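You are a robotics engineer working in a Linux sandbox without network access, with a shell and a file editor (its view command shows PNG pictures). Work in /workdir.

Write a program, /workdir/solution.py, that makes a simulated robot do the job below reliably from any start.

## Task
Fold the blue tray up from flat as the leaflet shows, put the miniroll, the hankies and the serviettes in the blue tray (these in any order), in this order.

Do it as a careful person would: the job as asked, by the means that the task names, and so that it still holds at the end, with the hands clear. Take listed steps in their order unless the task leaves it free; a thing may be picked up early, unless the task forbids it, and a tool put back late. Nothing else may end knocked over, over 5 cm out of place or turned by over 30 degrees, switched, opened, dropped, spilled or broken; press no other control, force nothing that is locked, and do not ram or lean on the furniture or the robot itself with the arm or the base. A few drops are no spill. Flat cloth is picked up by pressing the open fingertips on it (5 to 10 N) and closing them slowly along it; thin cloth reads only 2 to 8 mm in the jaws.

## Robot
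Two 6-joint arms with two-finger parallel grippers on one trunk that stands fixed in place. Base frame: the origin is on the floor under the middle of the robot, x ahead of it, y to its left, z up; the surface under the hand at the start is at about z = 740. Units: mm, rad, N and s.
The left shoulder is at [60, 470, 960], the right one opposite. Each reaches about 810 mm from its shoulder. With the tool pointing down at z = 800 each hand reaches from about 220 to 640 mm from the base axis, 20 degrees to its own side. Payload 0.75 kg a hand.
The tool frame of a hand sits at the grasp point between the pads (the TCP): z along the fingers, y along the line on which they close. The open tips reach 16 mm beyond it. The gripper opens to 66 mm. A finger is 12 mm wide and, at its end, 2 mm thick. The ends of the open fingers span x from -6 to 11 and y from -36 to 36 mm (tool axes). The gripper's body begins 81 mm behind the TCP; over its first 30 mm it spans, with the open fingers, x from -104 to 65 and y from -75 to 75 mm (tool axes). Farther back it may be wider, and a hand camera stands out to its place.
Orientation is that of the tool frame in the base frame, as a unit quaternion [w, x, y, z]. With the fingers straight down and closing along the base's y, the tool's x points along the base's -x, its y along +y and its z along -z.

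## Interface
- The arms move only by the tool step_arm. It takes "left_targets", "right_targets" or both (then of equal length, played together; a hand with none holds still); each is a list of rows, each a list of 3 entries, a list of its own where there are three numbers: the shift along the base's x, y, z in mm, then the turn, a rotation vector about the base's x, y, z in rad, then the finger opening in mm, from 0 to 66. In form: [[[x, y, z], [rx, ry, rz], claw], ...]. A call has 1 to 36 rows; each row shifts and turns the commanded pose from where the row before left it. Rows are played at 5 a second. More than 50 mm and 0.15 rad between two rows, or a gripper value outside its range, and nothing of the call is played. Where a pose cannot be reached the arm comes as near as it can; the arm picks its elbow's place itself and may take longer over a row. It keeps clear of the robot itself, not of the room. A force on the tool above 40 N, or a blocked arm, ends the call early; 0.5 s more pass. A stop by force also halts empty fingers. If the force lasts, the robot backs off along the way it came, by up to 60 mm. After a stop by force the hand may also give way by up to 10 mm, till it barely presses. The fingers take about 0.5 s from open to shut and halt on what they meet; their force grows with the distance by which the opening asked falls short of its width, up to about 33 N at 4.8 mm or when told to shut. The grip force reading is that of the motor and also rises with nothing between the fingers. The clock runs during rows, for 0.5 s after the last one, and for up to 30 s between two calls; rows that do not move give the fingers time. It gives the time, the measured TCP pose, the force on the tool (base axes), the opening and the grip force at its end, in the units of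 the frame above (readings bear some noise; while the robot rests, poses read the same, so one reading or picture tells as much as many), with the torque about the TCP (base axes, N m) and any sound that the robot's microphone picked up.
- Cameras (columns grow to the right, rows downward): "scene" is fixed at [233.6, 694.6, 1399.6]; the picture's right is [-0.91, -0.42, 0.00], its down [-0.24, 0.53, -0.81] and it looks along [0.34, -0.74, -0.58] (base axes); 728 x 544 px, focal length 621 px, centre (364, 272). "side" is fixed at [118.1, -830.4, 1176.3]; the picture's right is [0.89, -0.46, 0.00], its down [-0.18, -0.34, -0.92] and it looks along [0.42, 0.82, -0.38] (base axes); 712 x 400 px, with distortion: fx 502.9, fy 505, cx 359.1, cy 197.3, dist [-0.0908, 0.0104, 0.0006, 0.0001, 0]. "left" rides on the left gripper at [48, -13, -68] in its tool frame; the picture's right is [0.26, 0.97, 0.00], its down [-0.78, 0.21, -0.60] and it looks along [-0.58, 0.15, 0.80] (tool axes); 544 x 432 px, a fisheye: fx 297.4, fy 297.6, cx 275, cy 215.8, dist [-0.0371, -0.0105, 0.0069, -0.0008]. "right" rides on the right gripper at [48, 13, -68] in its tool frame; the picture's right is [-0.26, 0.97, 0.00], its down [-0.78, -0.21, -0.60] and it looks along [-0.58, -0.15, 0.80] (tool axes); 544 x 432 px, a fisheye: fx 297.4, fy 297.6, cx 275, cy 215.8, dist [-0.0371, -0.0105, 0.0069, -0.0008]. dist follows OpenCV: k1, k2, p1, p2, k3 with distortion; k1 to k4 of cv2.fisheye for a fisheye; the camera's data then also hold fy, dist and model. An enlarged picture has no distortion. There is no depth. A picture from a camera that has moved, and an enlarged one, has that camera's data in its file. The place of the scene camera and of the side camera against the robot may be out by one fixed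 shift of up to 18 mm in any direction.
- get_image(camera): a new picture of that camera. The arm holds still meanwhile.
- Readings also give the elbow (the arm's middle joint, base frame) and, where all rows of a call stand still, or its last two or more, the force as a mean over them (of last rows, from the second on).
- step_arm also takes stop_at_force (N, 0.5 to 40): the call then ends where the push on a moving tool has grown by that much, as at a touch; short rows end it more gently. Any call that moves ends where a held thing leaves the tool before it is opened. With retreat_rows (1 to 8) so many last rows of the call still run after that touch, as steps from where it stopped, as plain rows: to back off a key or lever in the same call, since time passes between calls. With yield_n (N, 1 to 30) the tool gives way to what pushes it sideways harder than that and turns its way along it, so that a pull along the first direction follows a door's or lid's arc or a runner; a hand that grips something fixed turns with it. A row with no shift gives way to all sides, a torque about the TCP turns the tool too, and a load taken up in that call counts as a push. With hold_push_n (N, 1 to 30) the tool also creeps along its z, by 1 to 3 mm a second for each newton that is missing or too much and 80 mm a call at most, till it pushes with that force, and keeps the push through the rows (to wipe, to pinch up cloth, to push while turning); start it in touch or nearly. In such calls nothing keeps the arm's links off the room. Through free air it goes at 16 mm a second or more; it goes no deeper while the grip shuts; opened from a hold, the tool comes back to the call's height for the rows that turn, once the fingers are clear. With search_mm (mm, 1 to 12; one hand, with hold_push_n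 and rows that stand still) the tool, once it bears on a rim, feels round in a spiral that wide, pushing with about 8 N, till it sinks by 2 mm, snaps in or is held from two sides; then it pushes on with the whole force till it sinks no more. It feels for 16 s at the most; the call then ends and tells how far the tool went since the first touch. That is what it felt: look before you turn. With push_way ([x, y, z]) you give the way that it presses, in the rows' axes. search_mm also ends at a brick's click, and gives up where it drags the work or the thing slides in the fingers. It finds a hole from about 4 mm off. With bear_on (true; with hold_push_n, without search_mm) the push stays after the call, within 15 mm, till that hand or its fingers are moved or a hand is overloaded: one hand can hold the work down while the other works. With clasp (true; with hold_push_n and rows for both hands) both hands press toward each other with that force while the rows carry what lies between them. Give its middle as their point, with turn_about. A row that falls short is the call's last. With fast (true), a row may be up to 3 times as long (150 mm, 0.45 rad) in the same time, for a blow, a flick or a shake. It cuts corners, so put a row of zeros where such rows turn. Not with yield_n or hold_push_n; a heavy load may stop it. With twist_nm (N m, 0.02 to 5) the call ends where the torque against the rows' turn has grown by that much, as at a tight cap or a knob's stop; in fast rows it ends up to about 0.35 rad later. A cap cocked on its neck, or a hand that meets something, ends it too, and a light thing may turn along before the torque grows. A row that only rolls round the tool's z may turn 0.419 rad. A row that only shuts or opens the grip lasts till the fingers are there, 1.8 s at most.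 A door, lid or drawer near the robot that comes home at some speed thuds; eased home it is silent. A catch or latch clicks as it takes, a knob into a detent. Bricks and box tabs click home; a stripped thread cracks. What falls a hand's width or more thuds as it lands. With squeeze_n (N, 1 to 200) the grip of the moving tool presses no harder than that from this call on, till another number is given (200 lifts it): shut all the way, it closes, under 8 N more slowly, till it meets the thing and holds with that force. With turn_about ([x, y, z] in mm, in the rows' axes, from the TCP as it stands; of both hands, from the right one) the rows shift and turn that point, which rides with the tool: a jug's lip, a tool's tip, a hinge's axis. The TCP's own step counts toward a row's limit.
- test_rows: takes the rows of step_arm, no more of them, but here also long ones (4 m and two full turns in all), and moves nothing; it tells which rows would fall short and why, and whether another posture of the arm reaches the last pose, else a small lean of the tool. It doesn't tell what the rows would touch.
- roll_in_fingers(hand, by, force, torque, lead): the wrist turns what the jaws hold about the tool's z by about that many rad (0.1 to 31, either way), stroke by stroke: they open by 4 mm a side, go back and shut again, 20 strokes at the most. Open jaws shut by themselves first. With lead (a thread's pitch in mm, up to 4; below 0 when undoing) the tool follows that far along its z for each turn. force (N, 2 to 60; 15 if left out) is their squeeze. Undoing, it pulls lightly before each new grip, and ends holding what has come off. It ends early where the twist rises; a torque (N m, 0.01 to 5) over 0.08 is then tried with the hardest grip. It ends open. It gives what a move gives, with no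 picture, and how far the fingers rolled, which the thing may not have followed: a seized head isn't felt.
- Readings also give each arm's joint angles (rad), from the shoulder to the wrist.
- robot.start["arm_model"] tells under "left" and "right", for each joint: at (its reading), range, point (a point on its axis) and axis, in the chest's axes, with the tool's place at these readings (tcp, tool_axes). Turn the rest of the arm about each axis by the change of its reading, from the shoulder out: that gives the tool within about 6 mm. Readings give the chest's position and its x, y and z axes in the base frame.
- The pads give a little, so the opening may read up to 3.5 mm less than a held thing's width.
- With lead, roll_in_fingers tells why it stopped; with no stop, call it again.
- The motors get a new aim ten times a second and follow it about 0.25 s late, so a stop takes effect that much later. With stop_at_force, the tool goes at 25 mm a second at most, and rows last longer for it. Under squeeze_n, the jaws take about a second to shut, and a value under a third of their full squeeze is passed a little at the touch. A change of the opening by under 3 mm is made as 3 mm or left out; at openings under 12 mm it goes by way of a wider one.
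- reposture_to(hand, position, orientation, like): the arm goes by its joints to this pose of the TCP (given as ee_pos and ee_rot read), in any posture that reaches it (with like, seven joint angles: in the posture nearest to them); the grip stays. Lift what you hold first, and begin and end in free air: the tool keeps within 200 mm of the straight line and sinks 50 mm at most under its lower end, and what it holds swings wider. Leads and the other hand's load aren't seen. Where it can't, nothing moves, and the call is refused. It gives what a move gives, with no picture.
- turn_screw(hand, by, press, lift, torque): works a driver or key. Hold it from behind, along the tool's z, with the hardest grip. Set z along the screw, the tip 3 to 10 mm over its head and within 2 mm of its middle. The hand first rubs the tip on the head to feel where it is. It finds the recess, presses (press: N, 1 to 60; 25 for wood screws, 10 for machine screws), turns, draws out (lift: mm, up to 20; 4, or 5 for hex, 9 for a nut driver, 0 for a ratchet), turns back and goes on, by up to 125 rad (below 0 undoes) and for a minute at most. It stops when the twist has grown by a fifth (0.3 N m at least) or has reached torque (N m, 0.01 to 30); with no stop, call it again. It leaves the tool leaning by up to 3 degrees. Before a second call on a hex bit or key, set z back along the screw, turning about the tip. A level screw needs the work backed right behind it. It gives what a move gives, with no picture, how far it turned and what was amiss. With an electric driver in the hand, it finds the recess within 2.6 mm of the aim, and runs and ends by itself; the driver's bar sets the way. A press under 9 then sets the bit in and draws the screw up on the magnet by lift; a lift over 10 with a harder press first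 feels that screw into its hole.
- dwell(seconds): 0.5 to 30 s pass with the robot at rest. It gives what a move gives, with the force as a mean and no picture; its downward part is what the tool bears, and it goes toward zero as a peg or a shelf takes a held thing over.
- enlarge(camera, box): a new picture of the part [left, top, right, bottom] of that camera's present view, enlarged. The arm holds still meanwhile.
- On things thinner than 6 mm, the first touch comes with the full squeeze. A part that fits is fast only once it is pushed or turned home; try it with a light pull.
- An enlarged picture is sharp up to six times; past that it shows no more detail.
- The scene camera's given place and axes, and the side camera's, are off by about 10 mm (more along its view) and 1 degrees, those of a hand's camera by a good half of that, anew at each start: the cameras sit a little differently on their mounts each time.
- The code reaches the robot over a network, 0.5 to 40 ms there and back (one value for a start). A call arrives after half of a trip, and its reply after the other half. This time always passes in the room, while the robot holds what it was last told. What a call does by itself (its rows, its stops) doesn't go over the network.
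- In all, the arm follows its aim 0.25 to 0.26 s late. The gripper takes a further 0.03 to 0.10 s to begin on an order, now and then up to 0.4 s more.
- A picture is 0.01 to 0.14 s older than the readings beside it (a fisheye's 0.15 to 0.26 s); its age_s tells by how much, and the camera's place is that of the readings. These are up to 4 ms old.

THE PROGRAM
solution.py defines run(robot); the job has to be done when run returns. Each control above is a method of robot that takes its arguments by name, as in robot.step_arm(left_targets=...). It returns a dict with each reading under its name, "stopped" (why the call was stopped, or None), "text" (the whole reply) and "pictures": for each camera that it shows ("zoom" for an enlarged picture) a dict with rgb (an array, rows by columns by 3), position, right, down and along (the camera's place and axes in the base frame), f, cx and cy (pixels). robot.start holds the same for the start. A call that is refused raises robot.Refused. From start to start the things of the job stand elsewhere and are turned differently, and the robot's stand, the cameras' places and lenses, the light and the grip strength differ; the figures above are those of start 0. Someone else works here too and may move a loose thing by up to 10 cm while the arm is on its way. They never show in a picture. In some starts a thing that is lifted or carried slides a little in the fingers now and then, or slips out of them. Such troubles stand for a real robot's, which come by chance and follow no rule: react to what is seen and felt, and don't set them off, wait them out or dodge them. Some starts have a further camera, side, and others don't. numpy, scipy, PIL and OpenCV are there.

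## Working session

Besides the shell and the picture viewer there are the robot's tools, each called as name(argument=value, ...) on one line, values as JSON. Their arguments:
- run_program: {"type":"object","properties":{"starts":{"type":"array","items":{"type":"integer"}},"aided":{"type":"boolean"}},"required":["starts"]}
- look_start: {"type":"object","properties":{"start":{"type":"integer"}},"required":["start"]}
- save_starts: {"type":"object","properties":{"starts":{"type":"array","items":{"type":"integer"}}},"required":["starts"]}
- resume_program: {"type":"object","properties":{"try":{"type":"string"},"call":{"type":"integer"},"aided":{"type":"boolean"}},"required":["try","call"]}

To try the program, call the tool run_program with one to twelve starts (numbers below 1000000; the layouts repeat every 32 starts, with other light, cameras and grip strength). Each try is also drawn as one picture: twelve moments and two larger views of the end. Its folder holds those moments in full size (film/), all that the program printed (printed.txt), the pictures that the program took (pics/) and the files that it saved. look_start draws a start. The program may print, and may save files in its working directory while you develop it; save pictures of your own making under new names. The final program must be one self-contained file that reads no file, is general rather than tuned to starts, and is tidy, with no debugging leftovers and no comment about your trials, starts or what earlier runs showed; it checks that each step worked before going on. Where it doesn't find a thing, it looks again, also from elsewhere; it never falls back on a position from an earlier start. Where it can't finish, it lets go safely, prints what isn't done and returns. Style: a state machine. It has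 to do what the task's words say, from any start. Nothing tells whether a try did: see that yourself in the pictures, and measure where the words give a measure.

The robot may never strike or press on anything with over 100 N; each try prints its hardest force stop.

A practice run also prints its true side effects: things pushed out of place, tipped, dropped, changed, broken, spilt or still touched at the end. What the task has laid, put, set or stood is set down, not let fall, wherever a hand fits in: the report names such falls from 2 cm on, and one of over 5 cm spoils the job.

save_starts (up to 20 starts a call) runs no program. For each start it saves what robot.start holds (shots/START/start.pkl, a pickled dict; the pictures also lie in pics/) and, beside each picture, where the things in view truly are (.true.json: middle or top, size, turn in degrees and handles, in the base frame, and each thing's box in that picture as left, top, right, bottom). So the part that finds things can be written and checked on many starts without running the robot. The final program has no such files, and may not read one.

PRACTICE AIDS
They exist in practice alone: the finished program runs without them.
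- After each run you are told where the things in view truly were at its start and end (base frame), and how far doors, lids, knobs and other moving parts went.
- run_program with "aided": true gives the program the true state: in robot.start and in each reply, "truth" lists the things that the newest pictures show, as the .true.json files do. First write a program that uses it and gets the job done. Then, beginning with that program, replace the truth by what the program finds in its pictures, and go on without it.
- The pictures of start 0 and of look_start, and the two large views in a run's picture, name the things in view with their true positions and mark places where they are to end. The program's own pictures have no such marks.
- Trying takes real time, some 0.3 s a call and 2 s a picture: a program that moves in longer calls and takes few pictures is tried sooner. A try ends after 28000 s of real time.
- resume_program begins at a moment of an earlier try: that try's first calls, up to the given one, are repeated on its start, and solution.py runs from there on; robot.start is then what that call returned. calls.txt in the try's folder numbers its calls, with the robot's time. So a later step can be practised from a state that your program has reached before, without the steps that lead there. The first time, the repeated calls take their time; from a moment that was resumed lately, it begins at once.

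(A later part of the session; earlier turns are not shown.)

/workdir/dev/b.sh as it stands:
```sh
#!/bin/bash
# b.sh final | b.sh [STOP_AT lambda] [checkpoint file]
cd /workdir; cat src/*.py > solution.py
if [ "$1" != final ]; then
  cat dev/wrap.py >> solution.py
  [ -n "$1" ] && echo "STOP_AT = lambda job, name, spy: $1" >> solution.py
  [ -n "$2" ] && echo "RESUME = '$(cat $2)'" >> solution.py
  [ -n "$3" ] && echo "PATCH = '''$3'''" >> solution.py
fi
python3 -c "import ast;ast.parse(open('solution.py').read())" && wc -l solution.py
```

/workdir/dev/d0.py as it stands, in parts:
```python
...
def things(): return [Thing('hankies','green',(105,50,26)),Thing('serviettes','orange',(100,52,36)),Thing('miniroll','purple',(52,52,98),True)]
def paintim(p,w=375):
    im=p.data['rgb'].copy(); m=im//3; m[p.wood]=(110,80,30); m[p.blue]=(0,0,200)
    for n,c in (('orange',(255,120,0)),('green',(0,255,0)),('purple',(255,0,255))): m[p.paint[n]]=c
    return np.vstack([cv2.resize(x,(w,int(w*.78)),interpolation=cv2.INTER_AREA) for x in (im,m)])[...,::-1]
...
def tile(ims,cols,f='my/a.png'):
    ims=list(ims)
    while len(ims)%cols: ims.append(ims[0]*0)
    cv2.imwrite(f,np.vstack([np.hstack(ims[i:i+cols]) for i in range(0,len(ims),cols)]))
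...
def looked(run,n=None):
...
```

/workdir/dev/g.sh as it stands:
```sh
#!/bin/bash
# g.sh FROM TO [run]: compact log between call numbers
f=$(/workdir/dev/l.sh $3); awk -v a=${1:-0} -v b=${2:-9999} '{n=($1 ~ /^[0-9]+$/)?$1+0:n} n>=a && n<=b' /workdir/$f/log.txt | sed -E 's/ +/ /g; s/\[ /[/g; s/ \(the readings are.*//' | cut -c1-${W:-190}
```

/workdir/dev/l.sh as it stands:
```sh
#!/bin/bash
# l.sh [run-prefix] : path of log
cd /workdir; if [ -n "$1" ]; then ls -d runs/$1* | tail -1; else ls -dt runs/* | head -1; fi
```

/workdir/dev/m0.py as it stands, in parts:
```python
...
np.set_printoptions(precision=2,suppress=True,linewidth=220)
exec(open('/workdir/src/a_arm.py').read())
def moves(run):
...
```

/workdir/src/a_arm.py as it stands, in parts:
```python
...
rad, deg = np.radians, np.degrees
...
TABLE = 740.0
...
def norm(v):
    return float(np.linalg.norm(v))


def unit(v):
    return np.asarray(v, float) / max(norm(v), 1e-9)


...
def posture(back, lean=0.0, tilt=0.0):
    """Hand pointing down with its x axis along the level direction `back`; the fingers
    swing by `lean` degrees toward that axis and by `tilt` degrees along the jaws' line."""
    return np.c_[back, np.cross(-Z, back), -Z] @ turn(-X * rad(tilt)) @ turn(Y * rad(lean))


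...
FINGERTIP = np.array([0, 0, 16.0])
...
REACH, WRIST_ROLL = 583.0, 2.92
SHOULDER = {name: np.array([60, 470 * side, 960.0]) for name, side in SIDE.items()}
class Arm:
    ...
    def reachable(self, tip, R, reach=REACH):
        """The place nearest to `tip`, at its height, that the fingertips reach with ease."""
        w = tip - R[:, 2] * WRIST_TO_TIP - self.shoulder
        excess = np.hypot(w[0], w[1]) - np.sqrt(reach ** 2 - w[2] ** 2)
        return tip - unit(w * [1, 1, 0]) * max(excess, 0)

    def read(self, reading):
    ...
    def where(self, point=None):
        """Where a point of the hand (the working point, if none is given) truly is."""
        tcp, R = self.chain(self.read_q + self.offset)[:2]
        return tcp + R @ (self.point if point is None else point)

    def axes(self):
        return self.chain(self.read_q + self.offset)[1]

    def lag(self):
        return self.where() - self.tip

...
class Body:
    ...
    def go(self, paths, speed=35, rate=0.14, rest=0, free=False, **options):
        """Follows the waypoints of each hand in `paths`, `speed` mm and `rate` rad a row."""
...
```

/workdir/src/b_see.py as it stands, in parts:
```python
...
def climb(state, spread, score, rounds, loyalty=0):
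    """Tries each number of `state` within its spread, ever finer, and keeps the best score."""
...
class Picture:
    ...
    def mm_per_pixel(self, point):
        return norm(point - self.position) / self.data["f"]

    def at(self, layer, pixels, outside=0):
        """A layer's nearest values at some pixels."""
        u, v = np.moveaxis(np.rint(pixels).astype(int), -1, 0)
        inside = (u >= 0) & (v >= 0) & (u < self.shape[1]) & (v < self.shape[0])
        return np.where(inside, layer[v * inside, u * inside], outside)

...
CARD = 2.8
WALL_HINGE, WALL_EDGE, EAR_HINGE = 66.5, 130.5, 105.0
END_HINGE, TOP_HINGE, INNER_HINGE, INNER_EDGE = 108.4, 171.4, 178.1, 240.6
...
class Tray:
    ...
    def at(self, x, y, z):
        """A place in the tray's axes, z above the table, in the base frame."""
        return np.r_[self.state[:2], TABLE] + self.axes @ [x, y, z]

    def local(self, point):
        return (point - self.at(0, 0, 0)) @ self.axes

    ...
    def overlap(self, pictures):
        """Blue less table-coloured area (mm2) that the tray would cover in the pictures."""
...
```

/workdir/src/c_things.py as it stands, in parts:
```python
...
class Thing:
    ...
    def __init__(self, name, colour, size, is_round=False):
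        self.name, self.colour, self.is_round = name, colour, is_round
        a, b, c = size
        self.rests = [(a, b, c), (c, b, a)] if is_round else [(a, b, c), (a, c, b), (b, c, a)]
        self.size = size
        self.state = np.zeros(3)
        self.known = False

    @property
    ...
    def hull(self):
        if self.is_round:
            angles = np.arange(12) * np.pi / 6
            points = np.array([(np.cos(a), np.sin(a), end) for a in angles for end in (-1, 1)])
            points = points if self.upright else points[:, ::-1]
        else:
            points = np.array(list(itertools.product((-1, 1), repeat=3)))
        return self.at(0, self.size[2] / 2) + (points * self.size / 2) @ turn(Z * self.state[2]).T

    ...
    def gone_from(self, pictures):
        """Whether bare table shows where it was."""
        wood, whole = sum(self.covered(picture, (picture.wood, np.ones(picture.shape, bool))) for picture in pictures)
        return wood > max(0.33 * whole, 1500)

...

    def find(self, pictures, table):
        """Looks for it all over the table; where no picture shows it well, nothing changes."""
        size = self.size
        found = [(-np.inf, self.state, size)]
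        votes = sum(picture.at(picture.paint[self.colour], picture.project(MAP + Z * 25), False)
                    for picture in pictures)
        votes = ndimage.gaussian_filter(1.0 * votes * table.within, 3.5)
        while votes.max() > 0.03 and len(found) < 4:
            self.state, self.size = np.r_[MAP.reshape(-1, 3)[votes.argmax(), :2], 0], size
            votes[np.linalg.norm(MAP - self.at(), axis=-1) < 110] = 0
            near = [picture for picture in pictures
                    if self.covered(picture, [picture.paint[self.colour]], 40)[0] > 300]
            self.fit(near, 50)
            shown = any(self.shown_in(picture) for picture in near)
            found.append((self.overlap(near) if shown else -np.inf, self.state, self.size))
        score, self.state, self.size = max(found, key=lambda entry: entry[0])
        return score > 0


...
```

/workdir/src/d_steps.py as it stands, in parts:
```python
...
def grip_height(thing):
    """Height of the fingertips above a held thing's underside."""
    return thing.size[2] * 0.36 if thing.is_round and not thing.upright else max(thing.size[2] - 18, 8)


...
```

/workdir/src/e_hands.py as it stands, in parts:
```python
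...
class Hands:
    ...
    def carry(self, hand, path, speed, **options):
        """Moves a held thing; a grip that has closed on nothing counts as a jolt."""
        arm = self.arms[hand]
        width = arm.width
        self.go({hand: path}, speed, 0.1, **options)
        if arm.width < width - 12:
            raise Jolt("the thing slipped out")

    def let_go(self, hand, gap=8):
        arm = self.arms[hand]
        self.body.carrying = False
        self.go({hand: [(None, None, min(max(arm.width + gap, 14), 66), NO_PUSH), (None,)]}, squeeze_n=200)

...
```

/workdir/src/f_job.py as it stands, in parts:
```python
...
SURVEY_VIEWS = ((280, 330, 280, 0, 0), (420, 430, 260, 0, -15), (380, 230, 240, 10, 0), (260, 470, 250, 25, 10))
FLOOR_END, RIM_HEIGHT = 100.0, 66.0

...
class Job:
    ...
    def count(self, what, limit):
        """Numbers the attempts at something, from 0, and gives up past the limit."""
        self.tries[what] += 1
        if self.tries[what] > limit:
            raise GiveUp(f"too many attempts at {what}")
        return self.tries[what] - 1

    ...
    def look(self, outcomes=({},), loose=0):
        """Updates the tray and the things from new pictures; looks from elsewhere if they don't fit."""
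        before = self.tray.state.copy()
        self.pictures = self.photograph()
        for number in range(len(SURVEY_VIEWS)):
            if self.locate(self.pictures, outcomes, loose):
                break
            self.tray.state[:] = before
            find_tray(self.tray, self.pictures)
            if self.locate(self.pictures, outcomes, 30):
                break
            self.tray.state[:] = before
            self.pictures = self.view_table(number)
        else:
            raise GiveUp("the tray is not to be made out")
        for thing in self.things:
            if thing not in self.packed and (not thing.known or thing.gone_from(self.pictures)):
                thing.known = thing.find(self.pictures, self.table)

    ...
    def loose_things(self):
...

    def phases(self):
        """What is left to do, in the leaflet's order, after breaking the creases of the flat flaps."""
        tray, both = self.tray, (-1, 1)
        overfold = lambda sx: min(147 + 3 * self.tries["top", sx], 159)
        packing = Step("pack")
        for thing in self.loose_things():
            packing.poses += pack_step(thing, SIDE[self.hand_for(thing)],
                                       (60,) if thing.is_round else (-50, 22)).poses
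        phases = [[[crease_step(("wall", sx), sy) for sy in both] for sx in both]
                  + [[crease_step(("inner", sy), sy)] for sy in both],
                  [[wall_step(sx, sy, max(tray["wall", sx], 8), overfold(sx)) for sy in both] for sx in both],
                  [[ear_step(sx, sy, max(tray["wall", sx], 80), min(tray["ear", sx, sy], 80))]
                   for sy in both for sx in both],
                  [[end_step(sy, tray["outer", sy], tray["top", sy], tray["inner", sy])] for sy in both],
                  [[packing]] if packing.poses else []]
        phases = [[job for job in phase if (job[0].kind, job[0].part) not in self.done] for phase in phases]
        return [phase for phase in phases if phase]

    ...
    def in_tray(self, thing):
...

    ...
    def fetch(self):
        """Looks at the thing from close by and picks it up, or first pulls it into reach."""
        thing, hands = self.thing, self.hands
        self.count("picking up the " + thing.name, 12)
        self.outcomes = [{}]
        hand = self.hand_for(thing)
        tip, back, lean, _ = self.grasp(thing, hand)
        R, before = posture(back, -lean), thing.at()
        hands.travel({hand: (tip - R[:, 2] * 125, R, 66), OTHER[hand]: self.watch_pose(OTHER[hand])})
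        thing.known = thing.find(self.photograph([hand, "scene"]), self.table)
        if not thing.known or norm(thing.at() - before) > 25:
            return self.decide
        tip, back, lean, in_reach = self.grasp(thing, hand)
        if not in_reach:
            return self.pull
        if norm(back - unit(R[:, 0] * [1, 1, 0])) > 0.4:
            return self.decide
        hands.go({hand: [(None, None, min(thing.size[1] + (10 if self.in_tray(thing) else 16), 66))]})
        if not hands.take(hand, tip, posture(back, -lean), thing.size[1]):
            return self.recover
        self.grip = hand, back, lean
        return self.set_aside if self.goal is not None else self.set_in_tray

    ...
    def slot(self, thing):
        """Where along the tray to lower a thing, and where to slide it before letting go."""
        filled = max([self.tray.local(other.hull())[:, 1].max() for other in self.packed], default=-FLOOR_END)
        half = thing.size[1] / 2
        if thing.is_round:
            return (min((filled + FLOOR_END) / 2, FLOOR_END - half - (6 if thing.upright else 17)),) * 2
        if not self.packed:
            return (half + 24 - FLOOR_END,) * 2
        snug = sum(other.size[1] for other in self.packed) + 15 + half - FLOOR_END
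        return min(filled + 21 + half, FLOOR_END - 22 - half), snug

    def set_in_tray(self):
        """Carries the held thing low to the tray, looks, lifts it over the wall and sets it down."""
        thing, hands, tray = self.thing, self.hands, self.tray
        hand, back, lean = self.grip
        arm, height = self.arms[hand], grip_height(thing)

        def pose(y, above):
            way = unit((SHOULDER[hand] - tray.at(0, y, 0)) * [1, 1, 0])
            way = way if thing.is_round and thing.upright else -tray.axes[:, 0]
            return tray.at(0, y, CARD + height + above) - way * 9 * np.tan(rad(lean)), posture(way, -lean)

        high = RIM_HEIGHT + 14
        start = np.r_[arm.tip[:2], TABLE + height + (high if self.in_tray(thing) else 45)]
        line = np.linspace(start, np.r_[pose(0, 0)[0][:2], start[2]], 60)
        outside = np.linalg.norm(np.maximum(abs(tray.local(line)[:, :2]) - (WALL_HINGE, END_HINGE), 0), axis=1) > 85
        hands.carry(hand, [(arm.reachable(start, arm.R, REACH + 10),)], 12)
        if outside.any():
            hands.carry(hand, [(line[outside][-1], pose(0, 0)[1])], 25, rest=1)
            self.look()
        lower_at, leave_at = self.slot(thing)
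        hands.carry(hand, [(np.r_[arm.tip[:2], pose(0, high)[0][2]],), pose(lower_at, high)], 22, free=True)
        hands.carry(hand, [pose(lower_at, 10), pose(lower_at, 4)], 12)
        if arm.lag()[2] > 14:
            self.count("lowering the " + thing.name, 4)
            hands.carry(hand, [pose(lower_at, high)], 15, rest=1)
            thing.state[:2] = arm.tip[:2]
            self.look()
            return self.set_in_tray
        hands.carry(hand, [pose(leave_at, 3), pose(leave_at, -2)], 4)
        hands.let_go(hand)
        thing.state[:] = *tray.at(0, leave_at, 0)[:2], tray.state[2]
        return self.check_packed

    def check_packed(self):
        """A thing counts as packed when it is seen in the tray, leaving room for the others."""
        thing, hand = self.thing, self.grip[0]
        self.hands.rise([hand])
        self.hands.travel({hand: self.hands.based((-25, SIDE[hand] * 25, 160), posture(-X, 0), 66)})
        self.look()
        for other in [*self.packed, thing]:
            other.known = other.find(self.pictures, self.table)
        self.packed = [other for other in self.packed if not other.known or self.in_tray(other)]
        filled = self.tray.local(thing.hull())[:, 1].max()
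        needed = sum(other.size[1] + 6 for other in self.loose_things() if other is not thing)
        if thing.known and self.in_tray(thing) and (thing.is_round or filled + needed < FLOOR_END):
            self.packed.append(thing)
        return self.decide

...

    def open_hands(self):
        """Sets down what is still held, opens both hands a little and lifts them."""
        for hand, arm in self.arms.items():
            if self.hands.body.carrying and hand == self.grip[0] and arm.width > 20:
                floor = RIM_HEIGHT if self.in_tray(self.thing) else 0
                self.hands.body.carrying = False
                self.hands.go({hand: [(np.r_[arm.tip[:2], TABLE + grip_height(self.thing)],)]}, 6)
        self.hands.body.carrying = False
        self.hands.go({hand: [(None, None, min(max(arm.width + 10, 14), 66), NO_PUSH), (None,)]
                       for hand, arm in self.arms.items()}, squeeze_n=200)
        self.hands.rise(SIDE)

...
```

```bash
cd /workdir; W=200 dev/g.sh 282 410 053 | sed -E 's/ fw=[0-9/]+ bw=[0-9/]+//; s/ (lfe|lbe|rfe|rbe)=[0-9/]+//g'
```

```text
 282 t391 close_end l[1.2 92.8 33.1] lag[1.2 -0.1 1.0] r0.2 F[0 -2 5] q0.2 w44.3 p1 low=89 lwt=98 liw=38 riw=14
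 283 t393 close_end l[0.6 96.3 13.1] lag[0.6 -1.7 1.1] r0.5 F[1 -3 4] q0.2 w31.0 p1 low=89 lwt=98 liw=60 riw=14
 284 t394 close_end l[1.7 105.0 14.5] lag[1.7 1.0 2.5] r0.5 F[6 -7 -2] q0.4 w8.3 low=90 lwt=69 liw=111 riw=14
 285 t395 close_end l[1.8 105.0 14.5] lag[1.8 1.0 2.5] r0.5 F[4 -6 -2] q0.4 w8.6 low=90 lwt=69 liw=111 riw=14
 286 t396 close_end l[1.8 104.9 14.5] lag[1.8 0.9 2.5] r0.4 F[4 -5 -2] q0.3 w9.0 low=90 lwt=70 liw=110 riw=14
 !! heard: click, click
 287 t397 close_end l[1.0 105.2 5.9] lag[1.0 1.2 -2.1] r0.4 F[1 -1 8] q0.2 w9.7 p4 low=90 lwt=81 liw=99 riw=14
 288 t398 close_end l[0.7 105.1 5.3] lag[0.7 1.1 -2.7] r0.3 F[4 -3 4] q0.3 w9.4 low=90 lwt=81 liw=99 riw=14
 289 t400 close_end l[1.2 104.8 5.3] lag[1.2 0.8 -2.7] r0.5 F[1 -3 0] q0.2 w16.2 low=90 lwt=81 liw=98 riw=14
 290 t401 close_end l[0.9 104.3 5.3] lag[0.9 0.3 -2.7] r0.4 F[2 -4 0] q0.2 w36.4 low=90 lwt=81 liw=98 riw=14
290 t401 w84 STATE check 
 291 t403 rise l[2.3 102.8 135.6] lag[2.3 -1.2 0.6] r0.4 F[1 -1 -5] q0.2 w36.4
 SEE tray [389.0 -20.2 4.6] err [1.0 0.8 1.6] low=90/89 lwt=81/84 liw=98/96 row=0/2 riw=14/13 agree [(103, 1), (18, 0), (0, 0)] | h[1 -2] | s[
294 t403 w91 STATE decide 
294 t403 w91 STATE approach ('end', ('inner', -1), 'right') 
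 295 t406 rise r[-4.9 -44.8 134.1] lag[-1.0 -0.8 -0.9] r0.5 F[0 1 -5] q0.2 w56.2
 296 t409 travel l[1.3 41.7 135.0] lag[1.3 -0.3 -0.0] r0.3 F[7 -11 -2] q0.2 w56.2 r[-0.9 -217.3 133.0] lag[-0.9 0.3 -2.0] r0.4 F[8 3 -2] q0.2 w65.2
 SEE tray [390.7 -19.7 3.9] err [1.7 0.3 0.9] low=90/89 lwt=81/84 liw=98/96 row=0/2 riw=14/13 agree [(84, 3), (32, 0), (44, 0)] | h[1 -2] | s[
 300 t411 press l[-0.3 42.4 33.6] lag[-0.3 0.4 2.5] r0.0 F[1 -1 3] q0.2 w56.2
 301 t413 press l[0.4 42.3 2.1] lag[0.4 0.3 2.1] r0.3 F[-4 7 26] q0.2 w55.4 p8
 302 t415 descend r[1.0 -217.4 33.1] lag[1.0 0.2 -1.8] r0.2 F[2 -1 3] q0.2 w65.2
 303 t416 descend r[0.8 -217.1 17.8] lag[0.8 0.6 -0.1] r0.3 F[3 1 3] q0.2 w65.2
303 t416 w115 STATE close_end 
 304 t417 close_end r[-3.1 -217.7 8.2] lag[-3.1 -0.1 -1.7] r0.9 F[-3 -2 3] q0.2 w65.2 low=90 lwt=81 liw=98 riw=14
 305 t421 close_end r[0.5 -178.6 63.4] lag[0.5 -3.5 -1.1] r0.6 F[1 -1 -6] q0.2 w65.2 low=90 lwt=81 liw=98 row=13 rwt=10 riw=32
 306 t424 close_end r[2.4 -45.0 111.3] lag[2.4 -4.7 0.1] r0.5 F[-7 -8 0] q0.2 w65.2 low=90 lwt=81 liw=98 row=90 rwt=12 riw=34
 307 t428 close_end r[-0.0 -149.5 62.9] lag[-0.0 0.8 1.5] r0.5 F[-4 -2 2] q0.2 w65.2 low=90 lwt=81 liw=98 row=43 riw=17
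 308 t431 close_end r[-0.3 -68.0 85.0] lag[-0.3 -0.9 -2.8] r1.4 F[-9 -12 4] q0.1 w65.9 p3 low=90 lwt=81 liw=98 row=90 rwt=13 riw=30
 309 t432 close_end r[-0.2 -59.4 71.5] lag[-0.2 -3.8 -3.3] r1.1 F[-6 -7 6] q0.1 w65.2 p4 low=90 lwt=81 liw=98 row=90 rwt=56 riw=34
 310 t434 close_end r[-0.1 -61.1 55.0] lag[-0.1 -5.5 -1.9] r1.6 F[-8 -6 8] q0.1 w64.8 p4 low=90 lwt=81 liw=98 row=88 rwt=99 riw=34
 311 t437 close_end r[-0.6 -80.0 120.0] lag[-0.6 -1.0 0.0] r0.4 F[1 1 -5] q0.2 w65.2 low=90 lwt=81 liw=98 row=88 rwt=50 riw=17
 312 t439 close_end r[-0.1 -164.9 98.8] lag[-0.1 0.1 -0.2] r0.4 F[1 0 3] q0.2 w64.8 low=90 lwt=81 liw=98 row=49 rwt=51 riw=17
 313 t442 close_end r[1.2 -93.9 52.2] lag[1.2 -2.4 0.6] r0.5 F[-6 -7 3] q0.2 w64.8 p1 low=90 lwt=81 liw=98 row=90 rwt=84 riw=25
 314 t443 close_end r[0.7 -92.8 32.8] lag[0.7 0.1 0.7] r0.2 F[2 2 4] q0.2 w43.9 p1 low=90 lwt=81 liw=98 row=88 rwt=98 riw=36
 315 t445 close_end r[0.4 -97.2 12.8] lag[0.4 0.8 0.8] r0.3 F[1 2 4] q0.2 w31.3 p1 low=90 lwt=81 liw=98 row=90 rwt=100 riw=57
 316 t446 close_end r[0.3 -102.7 14.2] lag[0.3 1.3 2.2] r0.5 F[5 3 -1] q0.5 w19.4 low=90 lwt=81 liw=98 row=89 rwt=81 riw=87
 317 t448 close_end r[0.6 -108.0 13.8] lag[0.6 -4.0 1.8] r0.8 F[-10 -10 7] q0.2 w8.3 low=90 lwt=81 liw=98 row=90 rwt=80 riw=101
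 318 t449 close_end r[0.7 -107.9 13.8] lag[0.7 -3.9 1.8] r0.8 F[-10 -11 8] q0.2 w8.6 low=90 lwt=81 liw=98 row=90 rwt=80 riw=100
 !! heard: click, click
 319 t450 close_end r[0.9 -107.9 13.6] lag[0.9 -3.9 1.6] r0.7 F[-3 -4 9] q0.3 w9.0 low=90 lwt=81 liw=98 row=90 rwt=80 riw=100
 320 t451 close_end r[1.6 -108.0 13.2] lag[1.6 -4.0 1.2] r0.6 F[-3 -5 6] q0.3 w9.4 low=90 lwt=81 liw=98 row=90 rwt=80 riw=100
 321 t453 close_end r[1.7 -108.2 13.2] lag[1.7 -4.2 1.2] r0.6 F[-2 -1 0] q0.2 w16.2 low=90 lwt=81 liw=98 row=90 rwt=80 riw=99
 322 t454 close_end r[1.7 -108.2 13.2] lag[1.7 -4.2 1.2] r0.6 F[-2 -1 0] q0.2 w36.0 low=90 lwt=81 liw=98 row=90 rwt=80 riw=99
322 t454 w196 STATE check 
 323 t456 rise r[-0.8 -102.3 136.6] lag[-0.8 1.7 1.6] r0.5 F[0 1 -5] q0.2 w36.0
 SEE tray [389.0 -22.0 3.4] err [-2.0 1.0 0.4] low=90/89 lwt=81/84 liw=98/96 row=90/87 rwt=80/72 riw=99/96 agree [(66, 17), (0, 0), (26, 0)] |
326 t456 w203 STATE decide 
326 t456 w203 STATE fetch serviettes
 327 t459 rise l[2.5 44.7 134.9] lag[0.2 0.9 -0.1] r0.2 F[0 -2 -5] q0.2 w56.2
 328 t463 travel r[172.6 -426.6 140.2] lag[-1.7 0.6 -0.0] r0.3 F[-12 1 -1] q0.2 w63.7 l[-59.9 213.8 168.5] lag[0.1 -1.2 -1.5] r0.3 F[5 -5 -1] q0.2 w65.2
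 331 t465 fetch r[174.1 -426.9 140.1] lag[-0.1 0.3 -0.1] r0.3 F[-13 1 -1] q0.2 w63.7
 332 t466 take r[174.6 -410.1 61.6] lag[-0.0 0.2 -0.4] r0.1 F[2 -1 2] q0.2 w63.7
 333 t467 take r[175.7 -401.1 17.3] lag[1.1 -0.1 -0.7] r0.1 F[2 -1 2] q0.2 w63.7
 334 t469 take r[175.4 -401.1 16.2] lag[0.9 -0.1 -1.8] r0.1 F[-3 1 4] q0.2 w49.3
 SEE tray [389.0 -22.0 3.4] err [-3.0 2.0 0.4] low=90/89 lwt=81/84 liw=98/96 row=90/87 rwt=80/72 riw=99/96 agree [(66, 17), (0, 0), (26, 0)] |
334 t469 w227 STATE set_in_tray 
 335 t470 set_in_tray r[174.6 -400.6 63.6] lag[0.0 0.4 0.6] r0.2 F[1 1 -6] q0.2 w49.3
 336 t476 set_in_tray r[86.8 -196.3 62.8] lag[0.1 0.8 -0.2] r0.3 F[8 5 -4] q0.1 w49.3
 SEE tray [391.6 -23.1 2.5] err [-0.4 0.9 -0.5] low=90/89 lwt=81/84 liw=98/96 row=90/87 rwt=80/71 riw=99/96 agree [(52, 0), (104, 1), (10, 0)]
 340 t479 set_in_tray r[1.8 -49.4 101.1] lag[-0.1 0.6 0.3] r0.7 F[-7 -7 0] q0.2 w49.3
 341 t481 set_in_tray r[2.5 -50.3 24.5] lag[0.6 -0.3 -0.3] r0.1 F[1 2 2] q0.2 w49.3
 342 t482 set_in_tray r[2.5 -50.4 18.7] lag[0.6 -0.4 -0.1] r0.2 F[1 2 3] q0.2 w49.3
 343 t484 let_go r[1.9 -50.9 17.2] lag[0.0 -0.9 -1.6] r0.2 F[-1 -2 2] q0.1 w57.2
343 t484 w275 STATE check_packed 
 344 t485 rise r[2.0 -50.1 133.3] lag[0.1 -0.1 -1.7] r0.1 F[0 0 -5] q0.2 w57.2
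 345 t487 travel r[-25.3 -25.8 159.0] lag[-0.3 -0.8 -1.0] r0.2 F[-7 -9 -1] q0.2 w65.9
 SEE tray [390.9 -25.4 3.9] err [0.9 0.6 -0.1] low=90/88 lwt=81/84 liw=98/96 row=90/86 rwt=80/71 riw=99/96 agree [(50, 0), (115, 1), (67, 0)] 
348 t487 w288 STATE decide 
348 t487 w288 STATE fetch hankies
 349 t492 travel r[217.5 -315.2 134.9] lag[0.3 -1.8 -0.1] r0.5 F[-14 0 -1] q0.2 w65.9 l[-59.0 214.2 170.7] lag[1.0 -0.8 0.7] r0.3 F[-3 4 1] q0.2 w65.2
 SEE tray [390.9 -25.4 3.9] err [0.9 0.6 -0.1] low=90/88 lwt=81/84 liw=98/96 row=90/86 rwt=80/71 riw=99/96 agree [(50, 0), (115, 1), (67, 0)] 
351 t492 w301 STATE pull 
 352 t496 travel r[272.2 -264.1 136.4] lag[0.5 0.8 1.4] r0.4 F[19 5 -1] q0.2 w0.0
 353 t497 pull r[271.2 -264.6 54.2] lag[-0.5 0.3 -0.3] r0.3 F[2 1 2] q0.2 w0.0
 354 t499 pull r[274.0 -263.5 30.2] lag[2.3 1.4 7.6] r0.8 F[-8 -2 17] q0.2 w0.0 p3
 355 t502 pull r[185.9 -285.2 30.8] lag[4.6 2.0 8.3] r1.3 F[10 3 4] q0.2 w0.0 p3
 356 t504 rise r[185.0 -285.1 136.3] lag[0.5 0.8 1.3] r0.3 F[1 0 -5] q0.2 w0.0
356 t504 w329 STATE fetch hankies
 357 t507 travel r[178.7 -309.1 135.0] lag[-0.2 2.1 -0.0] r0.5 F[-13 0 0] q0.2 w65.9 l[-58.3 212.9 171.1] lag[1.7 -2.1 1.1] r0.4 F[-1 1 1] q0.1 w65.2
 360 t508 fetch r[180.1 -309.6 134.8] lag[1.1 1.5 -0.2] r0.5 F[4 0 2] q0.2 w65.9
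 361 t509 take r[185.9 -295.5 53.8] lag[0.9 -0.9 1.7] r0.4 F[0 0 2] q0.2 w65.9
 362 t511 take r[185.9 -286.6 7.9] lag[0.1 -1.3 -0.1] r0.1 F[-9 -2 3] q0.2 w65.9
 363 t513 take r[187.4 -286.0 7.7] lag[1.6 -0.8 -0.3] r0.3 F[-5 -1 2] q0.1 w48.6
 SEE tray [390.9 -25.4 3.9] err [0.9 0.6 -0.1] low=90/88 lwt=81/84 liw=98/96 row=90/86 rwt=80/71 riw=99/96 agree [(50, 0), (115, 1), (67, 0)] 
363 t513 w350 STATE set_in_tray 
 364 t514 set_in_tray r[186.4 -285.9 51.4] lag[0.6 -0.7 -1.6] r0.2 F[1 0 -5] q0.2 w48.6
 365 t519 set_in_tray r[117.9 -179.2 51.1] lag[0.7 -0.3 -1.9] r0.2 F[8 3 -4] q0.1 w48.6
 SEE tray [390.3 -25.5 3.7] err [0.3 0.5 -0.3] low=90/87 lwt=81/84 liw=98/96 row=90/87 rwt=80/71 riw=99/95 agree [(54, 0), (111, 1), (4, 0)] |
 369 t522 set_in_tray r[-0.1 19.7 87.4] lag[-2.0 0.2 -3.4] r0.5 F[-7 -10 0] q0.2 w48.6
 370 t524 set_in_tray r[0.8 18.7 13.4] lag[-1.2 -0.8 -1.4] r0.5 F[-2 -2 3] q0.2 w48.6
 371 t526 set_in_tray r[2.3 -9.0 10.1] lag[0.4 -1.0 1.3] r0.3 F[0 1 4] q0.3 w48.6
 372 t528 let_go r[2.2 -9.2 8.6] lag[0.3 -1.2 -0.2] r0.3 F[0 2 2] q0.2 w56.5
372 t528 w401 STATE check_packed 
 373 t530 rise r[3.1 -9.0 134.9] lag[1.2 -1.0 -0.1] r0.3 F[0 1 -4] q0.2 w56.5
 374 t531 travel r[-23.4 -24.5 161.5] lag[1.6 0.5 1.5] r0.2 F[1 1 -6] q0.2 w65.9
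 SEE tray [392.7 -39.9 3.4] err [0.7 0.1 0.4] low=90/87 lwt=81/84 liw=98/96 row=90/86 rwt=80/71 riw=99/95 agree [(57, 0), (112, 1), (58, 0)] |
377 t531 w413 STATE decide 
377 t531 w413 STATE fetch miniroll
 378 t535 travel l[140.2 400.3 203.2] lag[-0.2 2.2 0.9] r0.6 F[-7 3 -2] q0.1 w65.2 r[-59.3 -214.4 171.5] lag[0.7 0.6 1.5] r0.3 F[7 2 -2] q0.2 w65.9
 381 t536 fetch l[141.7 399.5 203.2] lag[1.2 1.5 0.9] r0.3 F[1 1 2] q0.2 w65.2
 382 t537 take l[154.9 395.3 123.5] lag[-0.8 1.3 -0.5] r0.2 F[0 0 3] q0.2 w65.2
 383 t538 take l[163.3 392.1 78.0] lag[-1.4 0.8 -2.0] r0.4 F[-8 2 3] q0.2 w65.2
 384 t540 take l[164.9 392.8 78.4] lag[0.1 1.5 -1.6] r0.1 F[-6 3 2] q0.1 w48.6
 SEE tray [392.7 -39.9 3.4] err [0.7 0.1 0.4] low=90/87 lwt=81/84 liw=98/96 row=90/86 rwt=80/71 riw=99/95 agree [(57, 0), (112, 1), (58, 0)] |
384 t540 w434 STATE set_in_tray 
 385 t542 set_in_tray l[163.4 392.6 123.4] lag[-1.3 1.3 -1.6] r0.3 F[2 0 -5] q0.2 w48.6
 386 t544 set_in_tray l[81.7 197.1 126.1] lag[-2.5 -1.0 1.1] r0.4 F[-7 6 -1] q0.2 w48.6
 SEE tray [394.2 -39.2 4.8] err [2.2 0.8 1.8] low=90/87 lwt=81/84 liw=98/96 row=90/86 rwt=80/71 riw=99/95 agree [(57, 0), (32, 0), (96, 6)] | 
 390 t548 set_in_tray l[-1.9 61.0 161.0] lag[-2.9 -0.4 -1.8] r0.7 F[-5 10 -2] q0.2 w48.6
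 391 t550 set_in_tray l[0.6 60.8 85.9] lag[-0.4 -0.6 -0.9] r0.2 F[-1 -2 2] q0.2 w48.6
 392 t551 set_in_tray l[0.9 60.8 80.8] lag[-0.1 -0.6 0.0] r0.3 F[-2 2 4] q0.3 w48.6
 393 t552 let_go l[1.1 60.8 80.8] lag[0.1 -0.6 0.0] r0.4 F[0 -1 0] q0.2 w56.9
393 t552 w471 STATE check_packed 
 394 t554 rise l[1.2 60.6 133.9] lag[0.2 -0.9 -1.1] r0.1 F[1 -1 -4] q0.2 w56.9
 395 t556 travel l[-29.9 37.3 159.8] lag[1.3 0.3 -0.2] r0.5 F[-5 11 -1] q0.2 w65.9
 SEE tray [392.3 -39.6 4.2] err [0.3 0.4 1.2] low=90/87 lwt=81/84 liw=98/96 row=90/86 rwt=80/71 riw=99/95 agree [(116, 1), (89, 0), (77, 7)] |
398 t556 w484 STATE decide 
398 t556 w484 STATE finish 
 399 t561 travel l[-58.6 214.6 170.6] lag[1.4 -0.4 0.6] r0.2 F[6 -5 -1] q0.2 w65.9 r[-60.4 -215.8 169.5] lag[-0.4 -0.8 -0.5] r0.2 F[-6 -1 -2] q0.2 w65.9
 SEE tray [391.2 -39.6 2.8] err [-0.8 0.4 -0.2] low=90/87 lwt=81/84 liw=98/96 row=90/86 rwt=80/71 riw=99/95 agree [(50, 0), (113, 2), (81, 7)]
```

View /workdir/runs/053_start128/film.png

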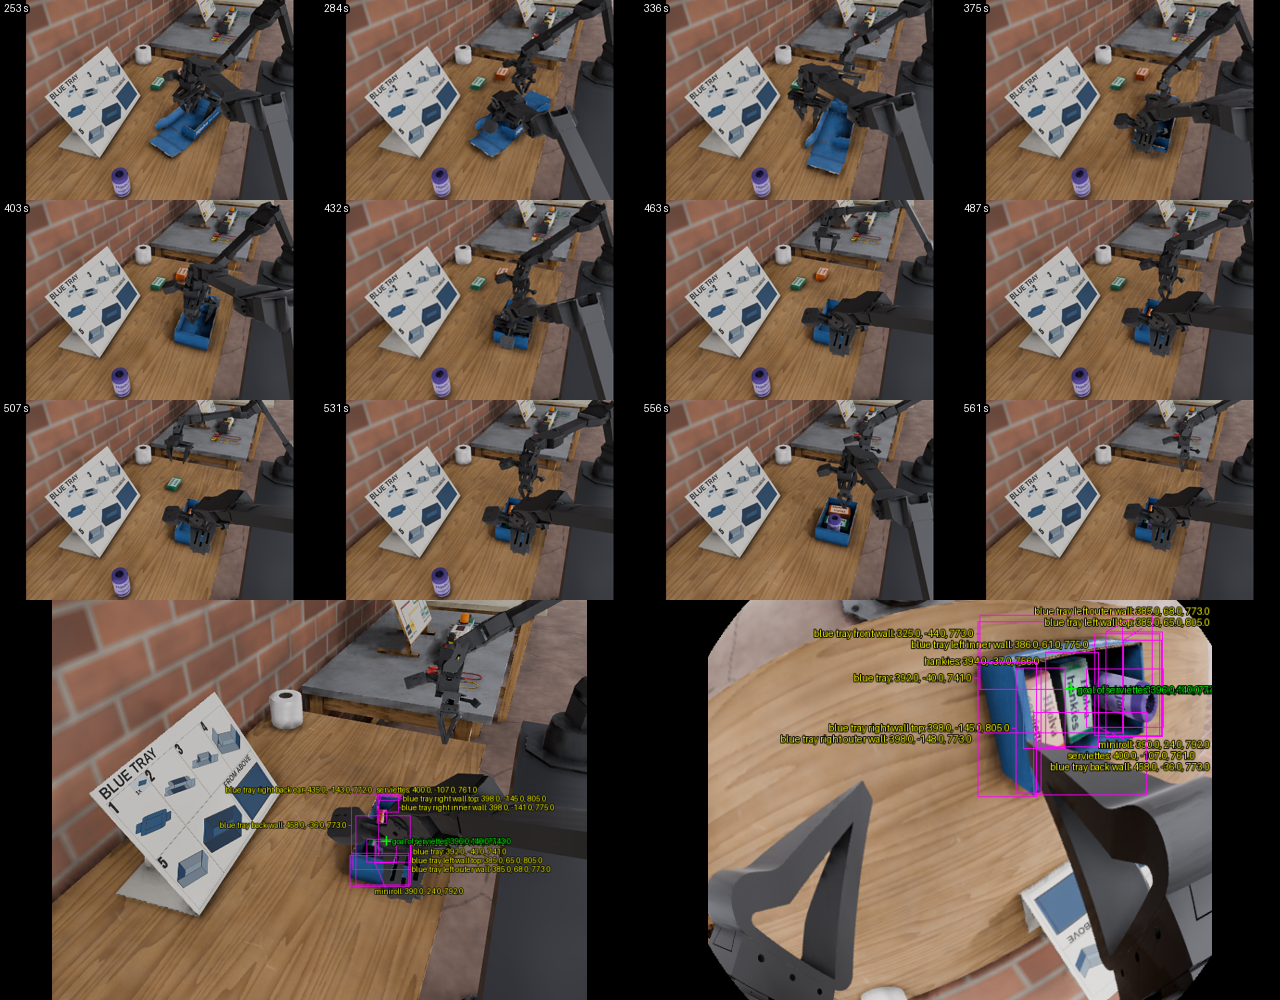

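```bash
cd /workdir; ls runs/053_start128/look*; cat > dev/t9.py <<'E'
exec(open('dev/d0.py').read())
ims=[]
for n,h in ((339,2),(368,2),(389,1)):
    L=looked('053',n); ims+=[paintim(L.pics[h],330)]
L=looked('053',398); ims+=[paintim(L.pics[1],330)]
L=looked('053',377); ims+=[paintim(L.pics[2],330)]
tile(ims,5)
E
python3 dev/t9.py
```

```text
runs/053_start128/look_294.pkl
runs/053_start128/look_299.pkl
runs/053_start128/look_326.pkl
runs/053_start128/look_339.pkl
runs/053_start128/look_348.pkl
runs/053_start128/look_368.pkl
runs/053_start128/look_377.pkl
runs/053_start128/look_389.pkl
runs/053_start128/look_398.pkl
runs/053_start128/look_402.pkl
```

View /workdir/my/a.png

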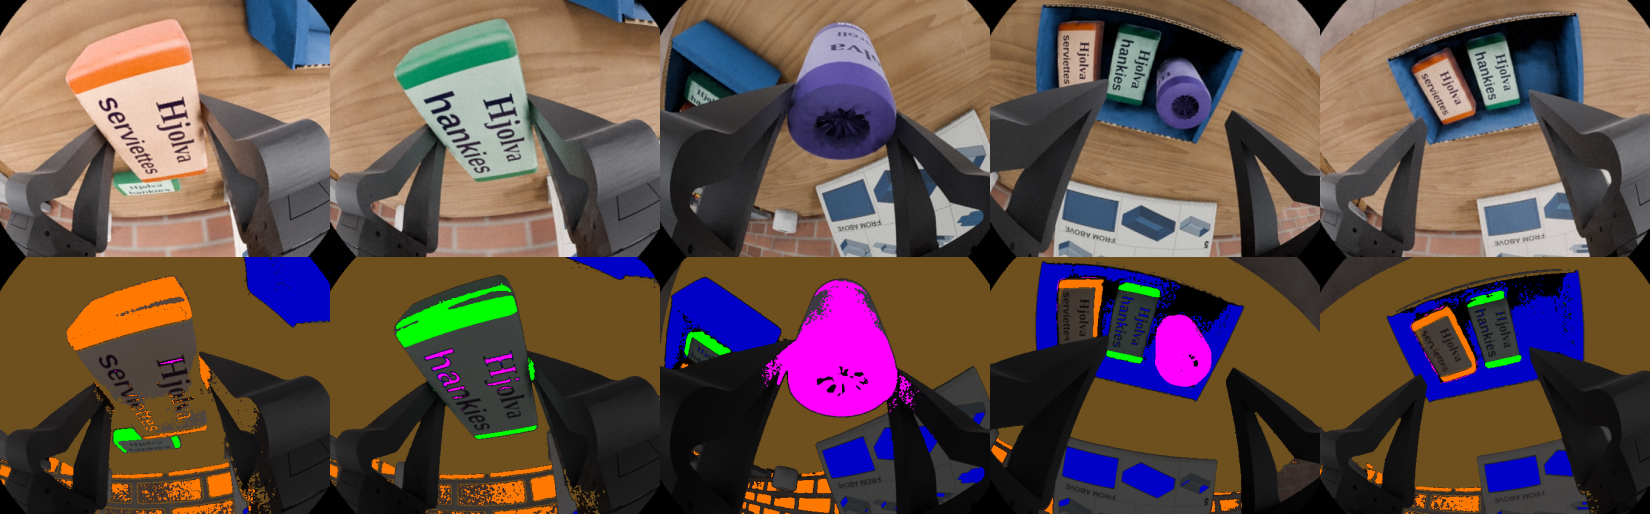

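```bash
cd /workdir; cat > dev/sub.py <<'E'
def sub(f,a,b):
    f='/workdir/src/'+{'a':'a_arm','b':'b_see','c':'c_things','d':'d_steps','e':'e_hands','f':'f_job'}[f]+'.py'
    s=open(f).read(); assert s.count(a)==1,(f,a,s.count(a)); open(f,'w').write(s.replace(a,b))
def between(f,a,b,new):
    f='/workdir/src/'+{'a':'a_arm','b':'b_see','c':'c_things','d':'d_steps','e':'e_hands','f':'f_job'}[f]+'.py'
    s=open(f).read(); assert s.count(a)==1,(a,s.count(a)); i=s.index(a); j=s.index(b,i); open(f,'w').write(s[:i]+new+s[j:])
E
python3 - <<'E'
exec(open('dev/sub.py').read())
sub('c','''        self.state = np.zeros(3)
        self.known''','''        self.state = np.zeros(3)
        self.lift = 0.0
        self.known''')
sub('c','self.at(0, self.size[2] / 2) + (points','self.at(0, self.lift + self.size[2] / 2) + (points')
sub('c','''    def find(self, pictures, table):''','''    def find_in_hand(self, picture, underside, way):
        """How far it sits off its place in the jaws: along the level `way`, and upward."""
        def score():
            self.state = np.r_[(underside + way * miss[0])[:2], np.arctan2(way[1], way[0])]
            self.lift = underside[2] - TABLE + miss[1]
            return self.overlap([picture]) / picture.mm_per_pixel(self.at()) ** 2

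        miss = np.zeros(2)
        climb(miss, np.array([36, 15]), score, 5, loyalty=300)
        self.lift = 0.0
        return miss

    def find(self, pictures, table):''')
sub('f','''            if thing not in self.packed and (not thing.known or thing.gone_from(self.pictures)):
''','''            held = self.hands.body.carrying and thing is self.thing
            if not held and (not thing.known or thing.gone_from(self.pictures)):
''')
sub('f','''        for thing in self.things:
            held''','''        for thing in self.loose_things():
            held''')
sub('f','''        self.grip = hand, back, lean
''','''        self.grip = hand, tip, back, lean
''')
sub('f','snug = sum(other.size[1] for other in self.packed) + 15','snug = sum(other.size[1] for other in self.packed) + 26')
between('f','    def set_in_tray','    def check_packed','''    def set_in_tray(self):
        """Carries the held thing low to the tray, looks, lifts it over the wall and sets it down."""
        thing, hands, tray = self.thing, self.hands, self.tray
        hand, _, _, lean = self.grip
        arm, height, setback = self.arms[hand], grip_height(thing), 9 * np.tan(rad(lean))

        def pose(y, above):
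            way = unit((SHOULDER[hand] - tray.at(0, y, 0)) * [1, 1, 0])
            way = way if thing.is_round and thing.upright else -tray.axes[:, 0]
            return tray.at(0, y, CARD + height + above) - way * setback, posture(way, -lean)

        start = np.r_[arm.tip[:2], TABLE + height + (OVER_RIM if self.in_tray(thing) else 45)]
        line = np.linspace(start, np.r_[pose(0, 0)[0][:2], start[2]], 60)
        outside = np.linalg.norm(np.maximum(abs(tray.local(line)[:, :2]) - (WALL_HINGE, END_HINGE), 0), axis=1) > 85
        hands.carry(hand, [(arm.reachable(start, arm.R, REACH + 10),)], 12, rest=not outside.any())
        if outside.any():
            hands.carry(hand, [(line[outside][-1], pose(0, 0)[1])], 25, rest=1)
        self.look()
        way = unit(arm.axes()[:, 0] * [1, 1, 0])
        picture = next(picture for picture in self.pictures if picture.arm is arm)
        along, up = thing.find_in_hand(picture, arm.where() + way * setback - Z * height, way)
        setback, sunk = setback + along, max(-up, 0)

        lower_at, leave_at = self.slot(thing)
        over = pose(lower_at, OVER_RIM + sunk)
        hands.carry(hand, [(np.r_[arm.tip[:2], over[0][2]],), over], 22, free=True)
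        hands.carry(hand, [pose(lower_at, 10 + sunk), pose(lower_at, 4 + sunk)], 12)
        if arm.lag()[2] > 14:
            self.count("lowering the " + thing.name, 4)
            hands.carry(hand, [over], 15)
            thing.state[:2] = arm.tip[:2]
            return self.set_in_tray
        hands.carry(hand, [pose(leave_at, 3 + sunk), pose(leave_at, -2)], 4)
        hands.let_go(hand)
        thing.state[:] = *tray.at(0, leave_at, 0)[:2], tray.state[2]
        return self.check_packed

''')
sub('f','FLOOR_END, RIM_HEIGHT = 100.0, 66.0','FLOOR_END, OVER_RIM = 100.0, 82.0')
between('f','    def open_hands','        self.hands.go({hand: [(None, None, min(max','''    def open_hands(self):
        """Puts back what is still held, opens both hands a little and lifts them."""
        carrying, self.hands.body.carrying = self.hands.body.carrying, False
        if carrying and self.arms[self.grip[0]].width > 20:
            hand, tip, back, lean = self.grip
            arm, R, over = self.arms[hand], posture(back, -lean), tip + Z * OVER_RIM
            self.hands.go({hand: [(np.r_[arm.tip[:2], over[2]],), (arm.reachable(over, R, REACH + 10), R),
                                  (tip + Z * 14,)]}, 15)
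            self.hands.go({hand: [(tip,)]}, 3)
''')
sub('f','''            pass
        folded''','''            print("The hands could not be moved clear.")
        folded''')
E
cat > dev/t9.py <<'E'
exec(open('dev/d0.py').read())
for n,h,k in ((339,2,1),(368,2,0),(389,1,2)):
    L=looked('053',n); p=L.pics[h]; arm=p.arm; arm.point=FINGERTIP; th=things()[k]
    way=unit(arm.axes()[:,0]*[1,1,0]); lean=deg(np.arcsin(arm.axes()[2,0])); u=arm.where()+way*9*np.tan(rad(abs(lean)))-Z*grip_height(th)
    t=L.T[th.name]; c=np.array(t['centre'])-Z*th.size[2]/2
    print(th.name,'lean',round(lean),'true miss',(c-u)@way,(c-u)[2])
    for d,z in ((0,0),(20,0),(-20,0),(0,10),(10,10),(-25,8)): print('  ',d,z,th.find_in_hand(p,u+way*d+Z*z,way)+[d,z])
E
python3 dev/t9.py
```

```text
serviettes lean -12 true miss -1.59391193103045 2.1876485641317913
   0 0 [-2.3 -6.7]
   20 0 [-2.5 -7.7]
   -20 0 [-2.0 -5.1]
   0 10 [-2.0 -4.7]
   10 10 [-2.0 -4.8]
   -25 8 [-2.0 -5.1]
hankies lean -12 true miss -2.2070367476831194 0.8846521249081434
   0 0 [-1.0  0.2]
   20 0 [-1.2  0.1]
   -20 0 [-1.0  0.4]
   0 10 [-1.0  0.2]
   10 10 [-1.0  0.4]
   -25 8 [-1.5  0.0]
miniroll lean -12 true miss -0.2665481206422574 0.8719084903949579
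   0 0 [ 2.3 -0.0]
   20 0 [ 2.5  0.2]
   -20 0 [ 2.5  0.2]
   0 10 [ 2.7  0.6]
   10 10 [ 2.7  0.4]
   -25 8 [ 2.2  0.0]
```

```bash
cd /workdir; dev/b.sh "spy.t>800"
```

```text
1810 solution.py
```

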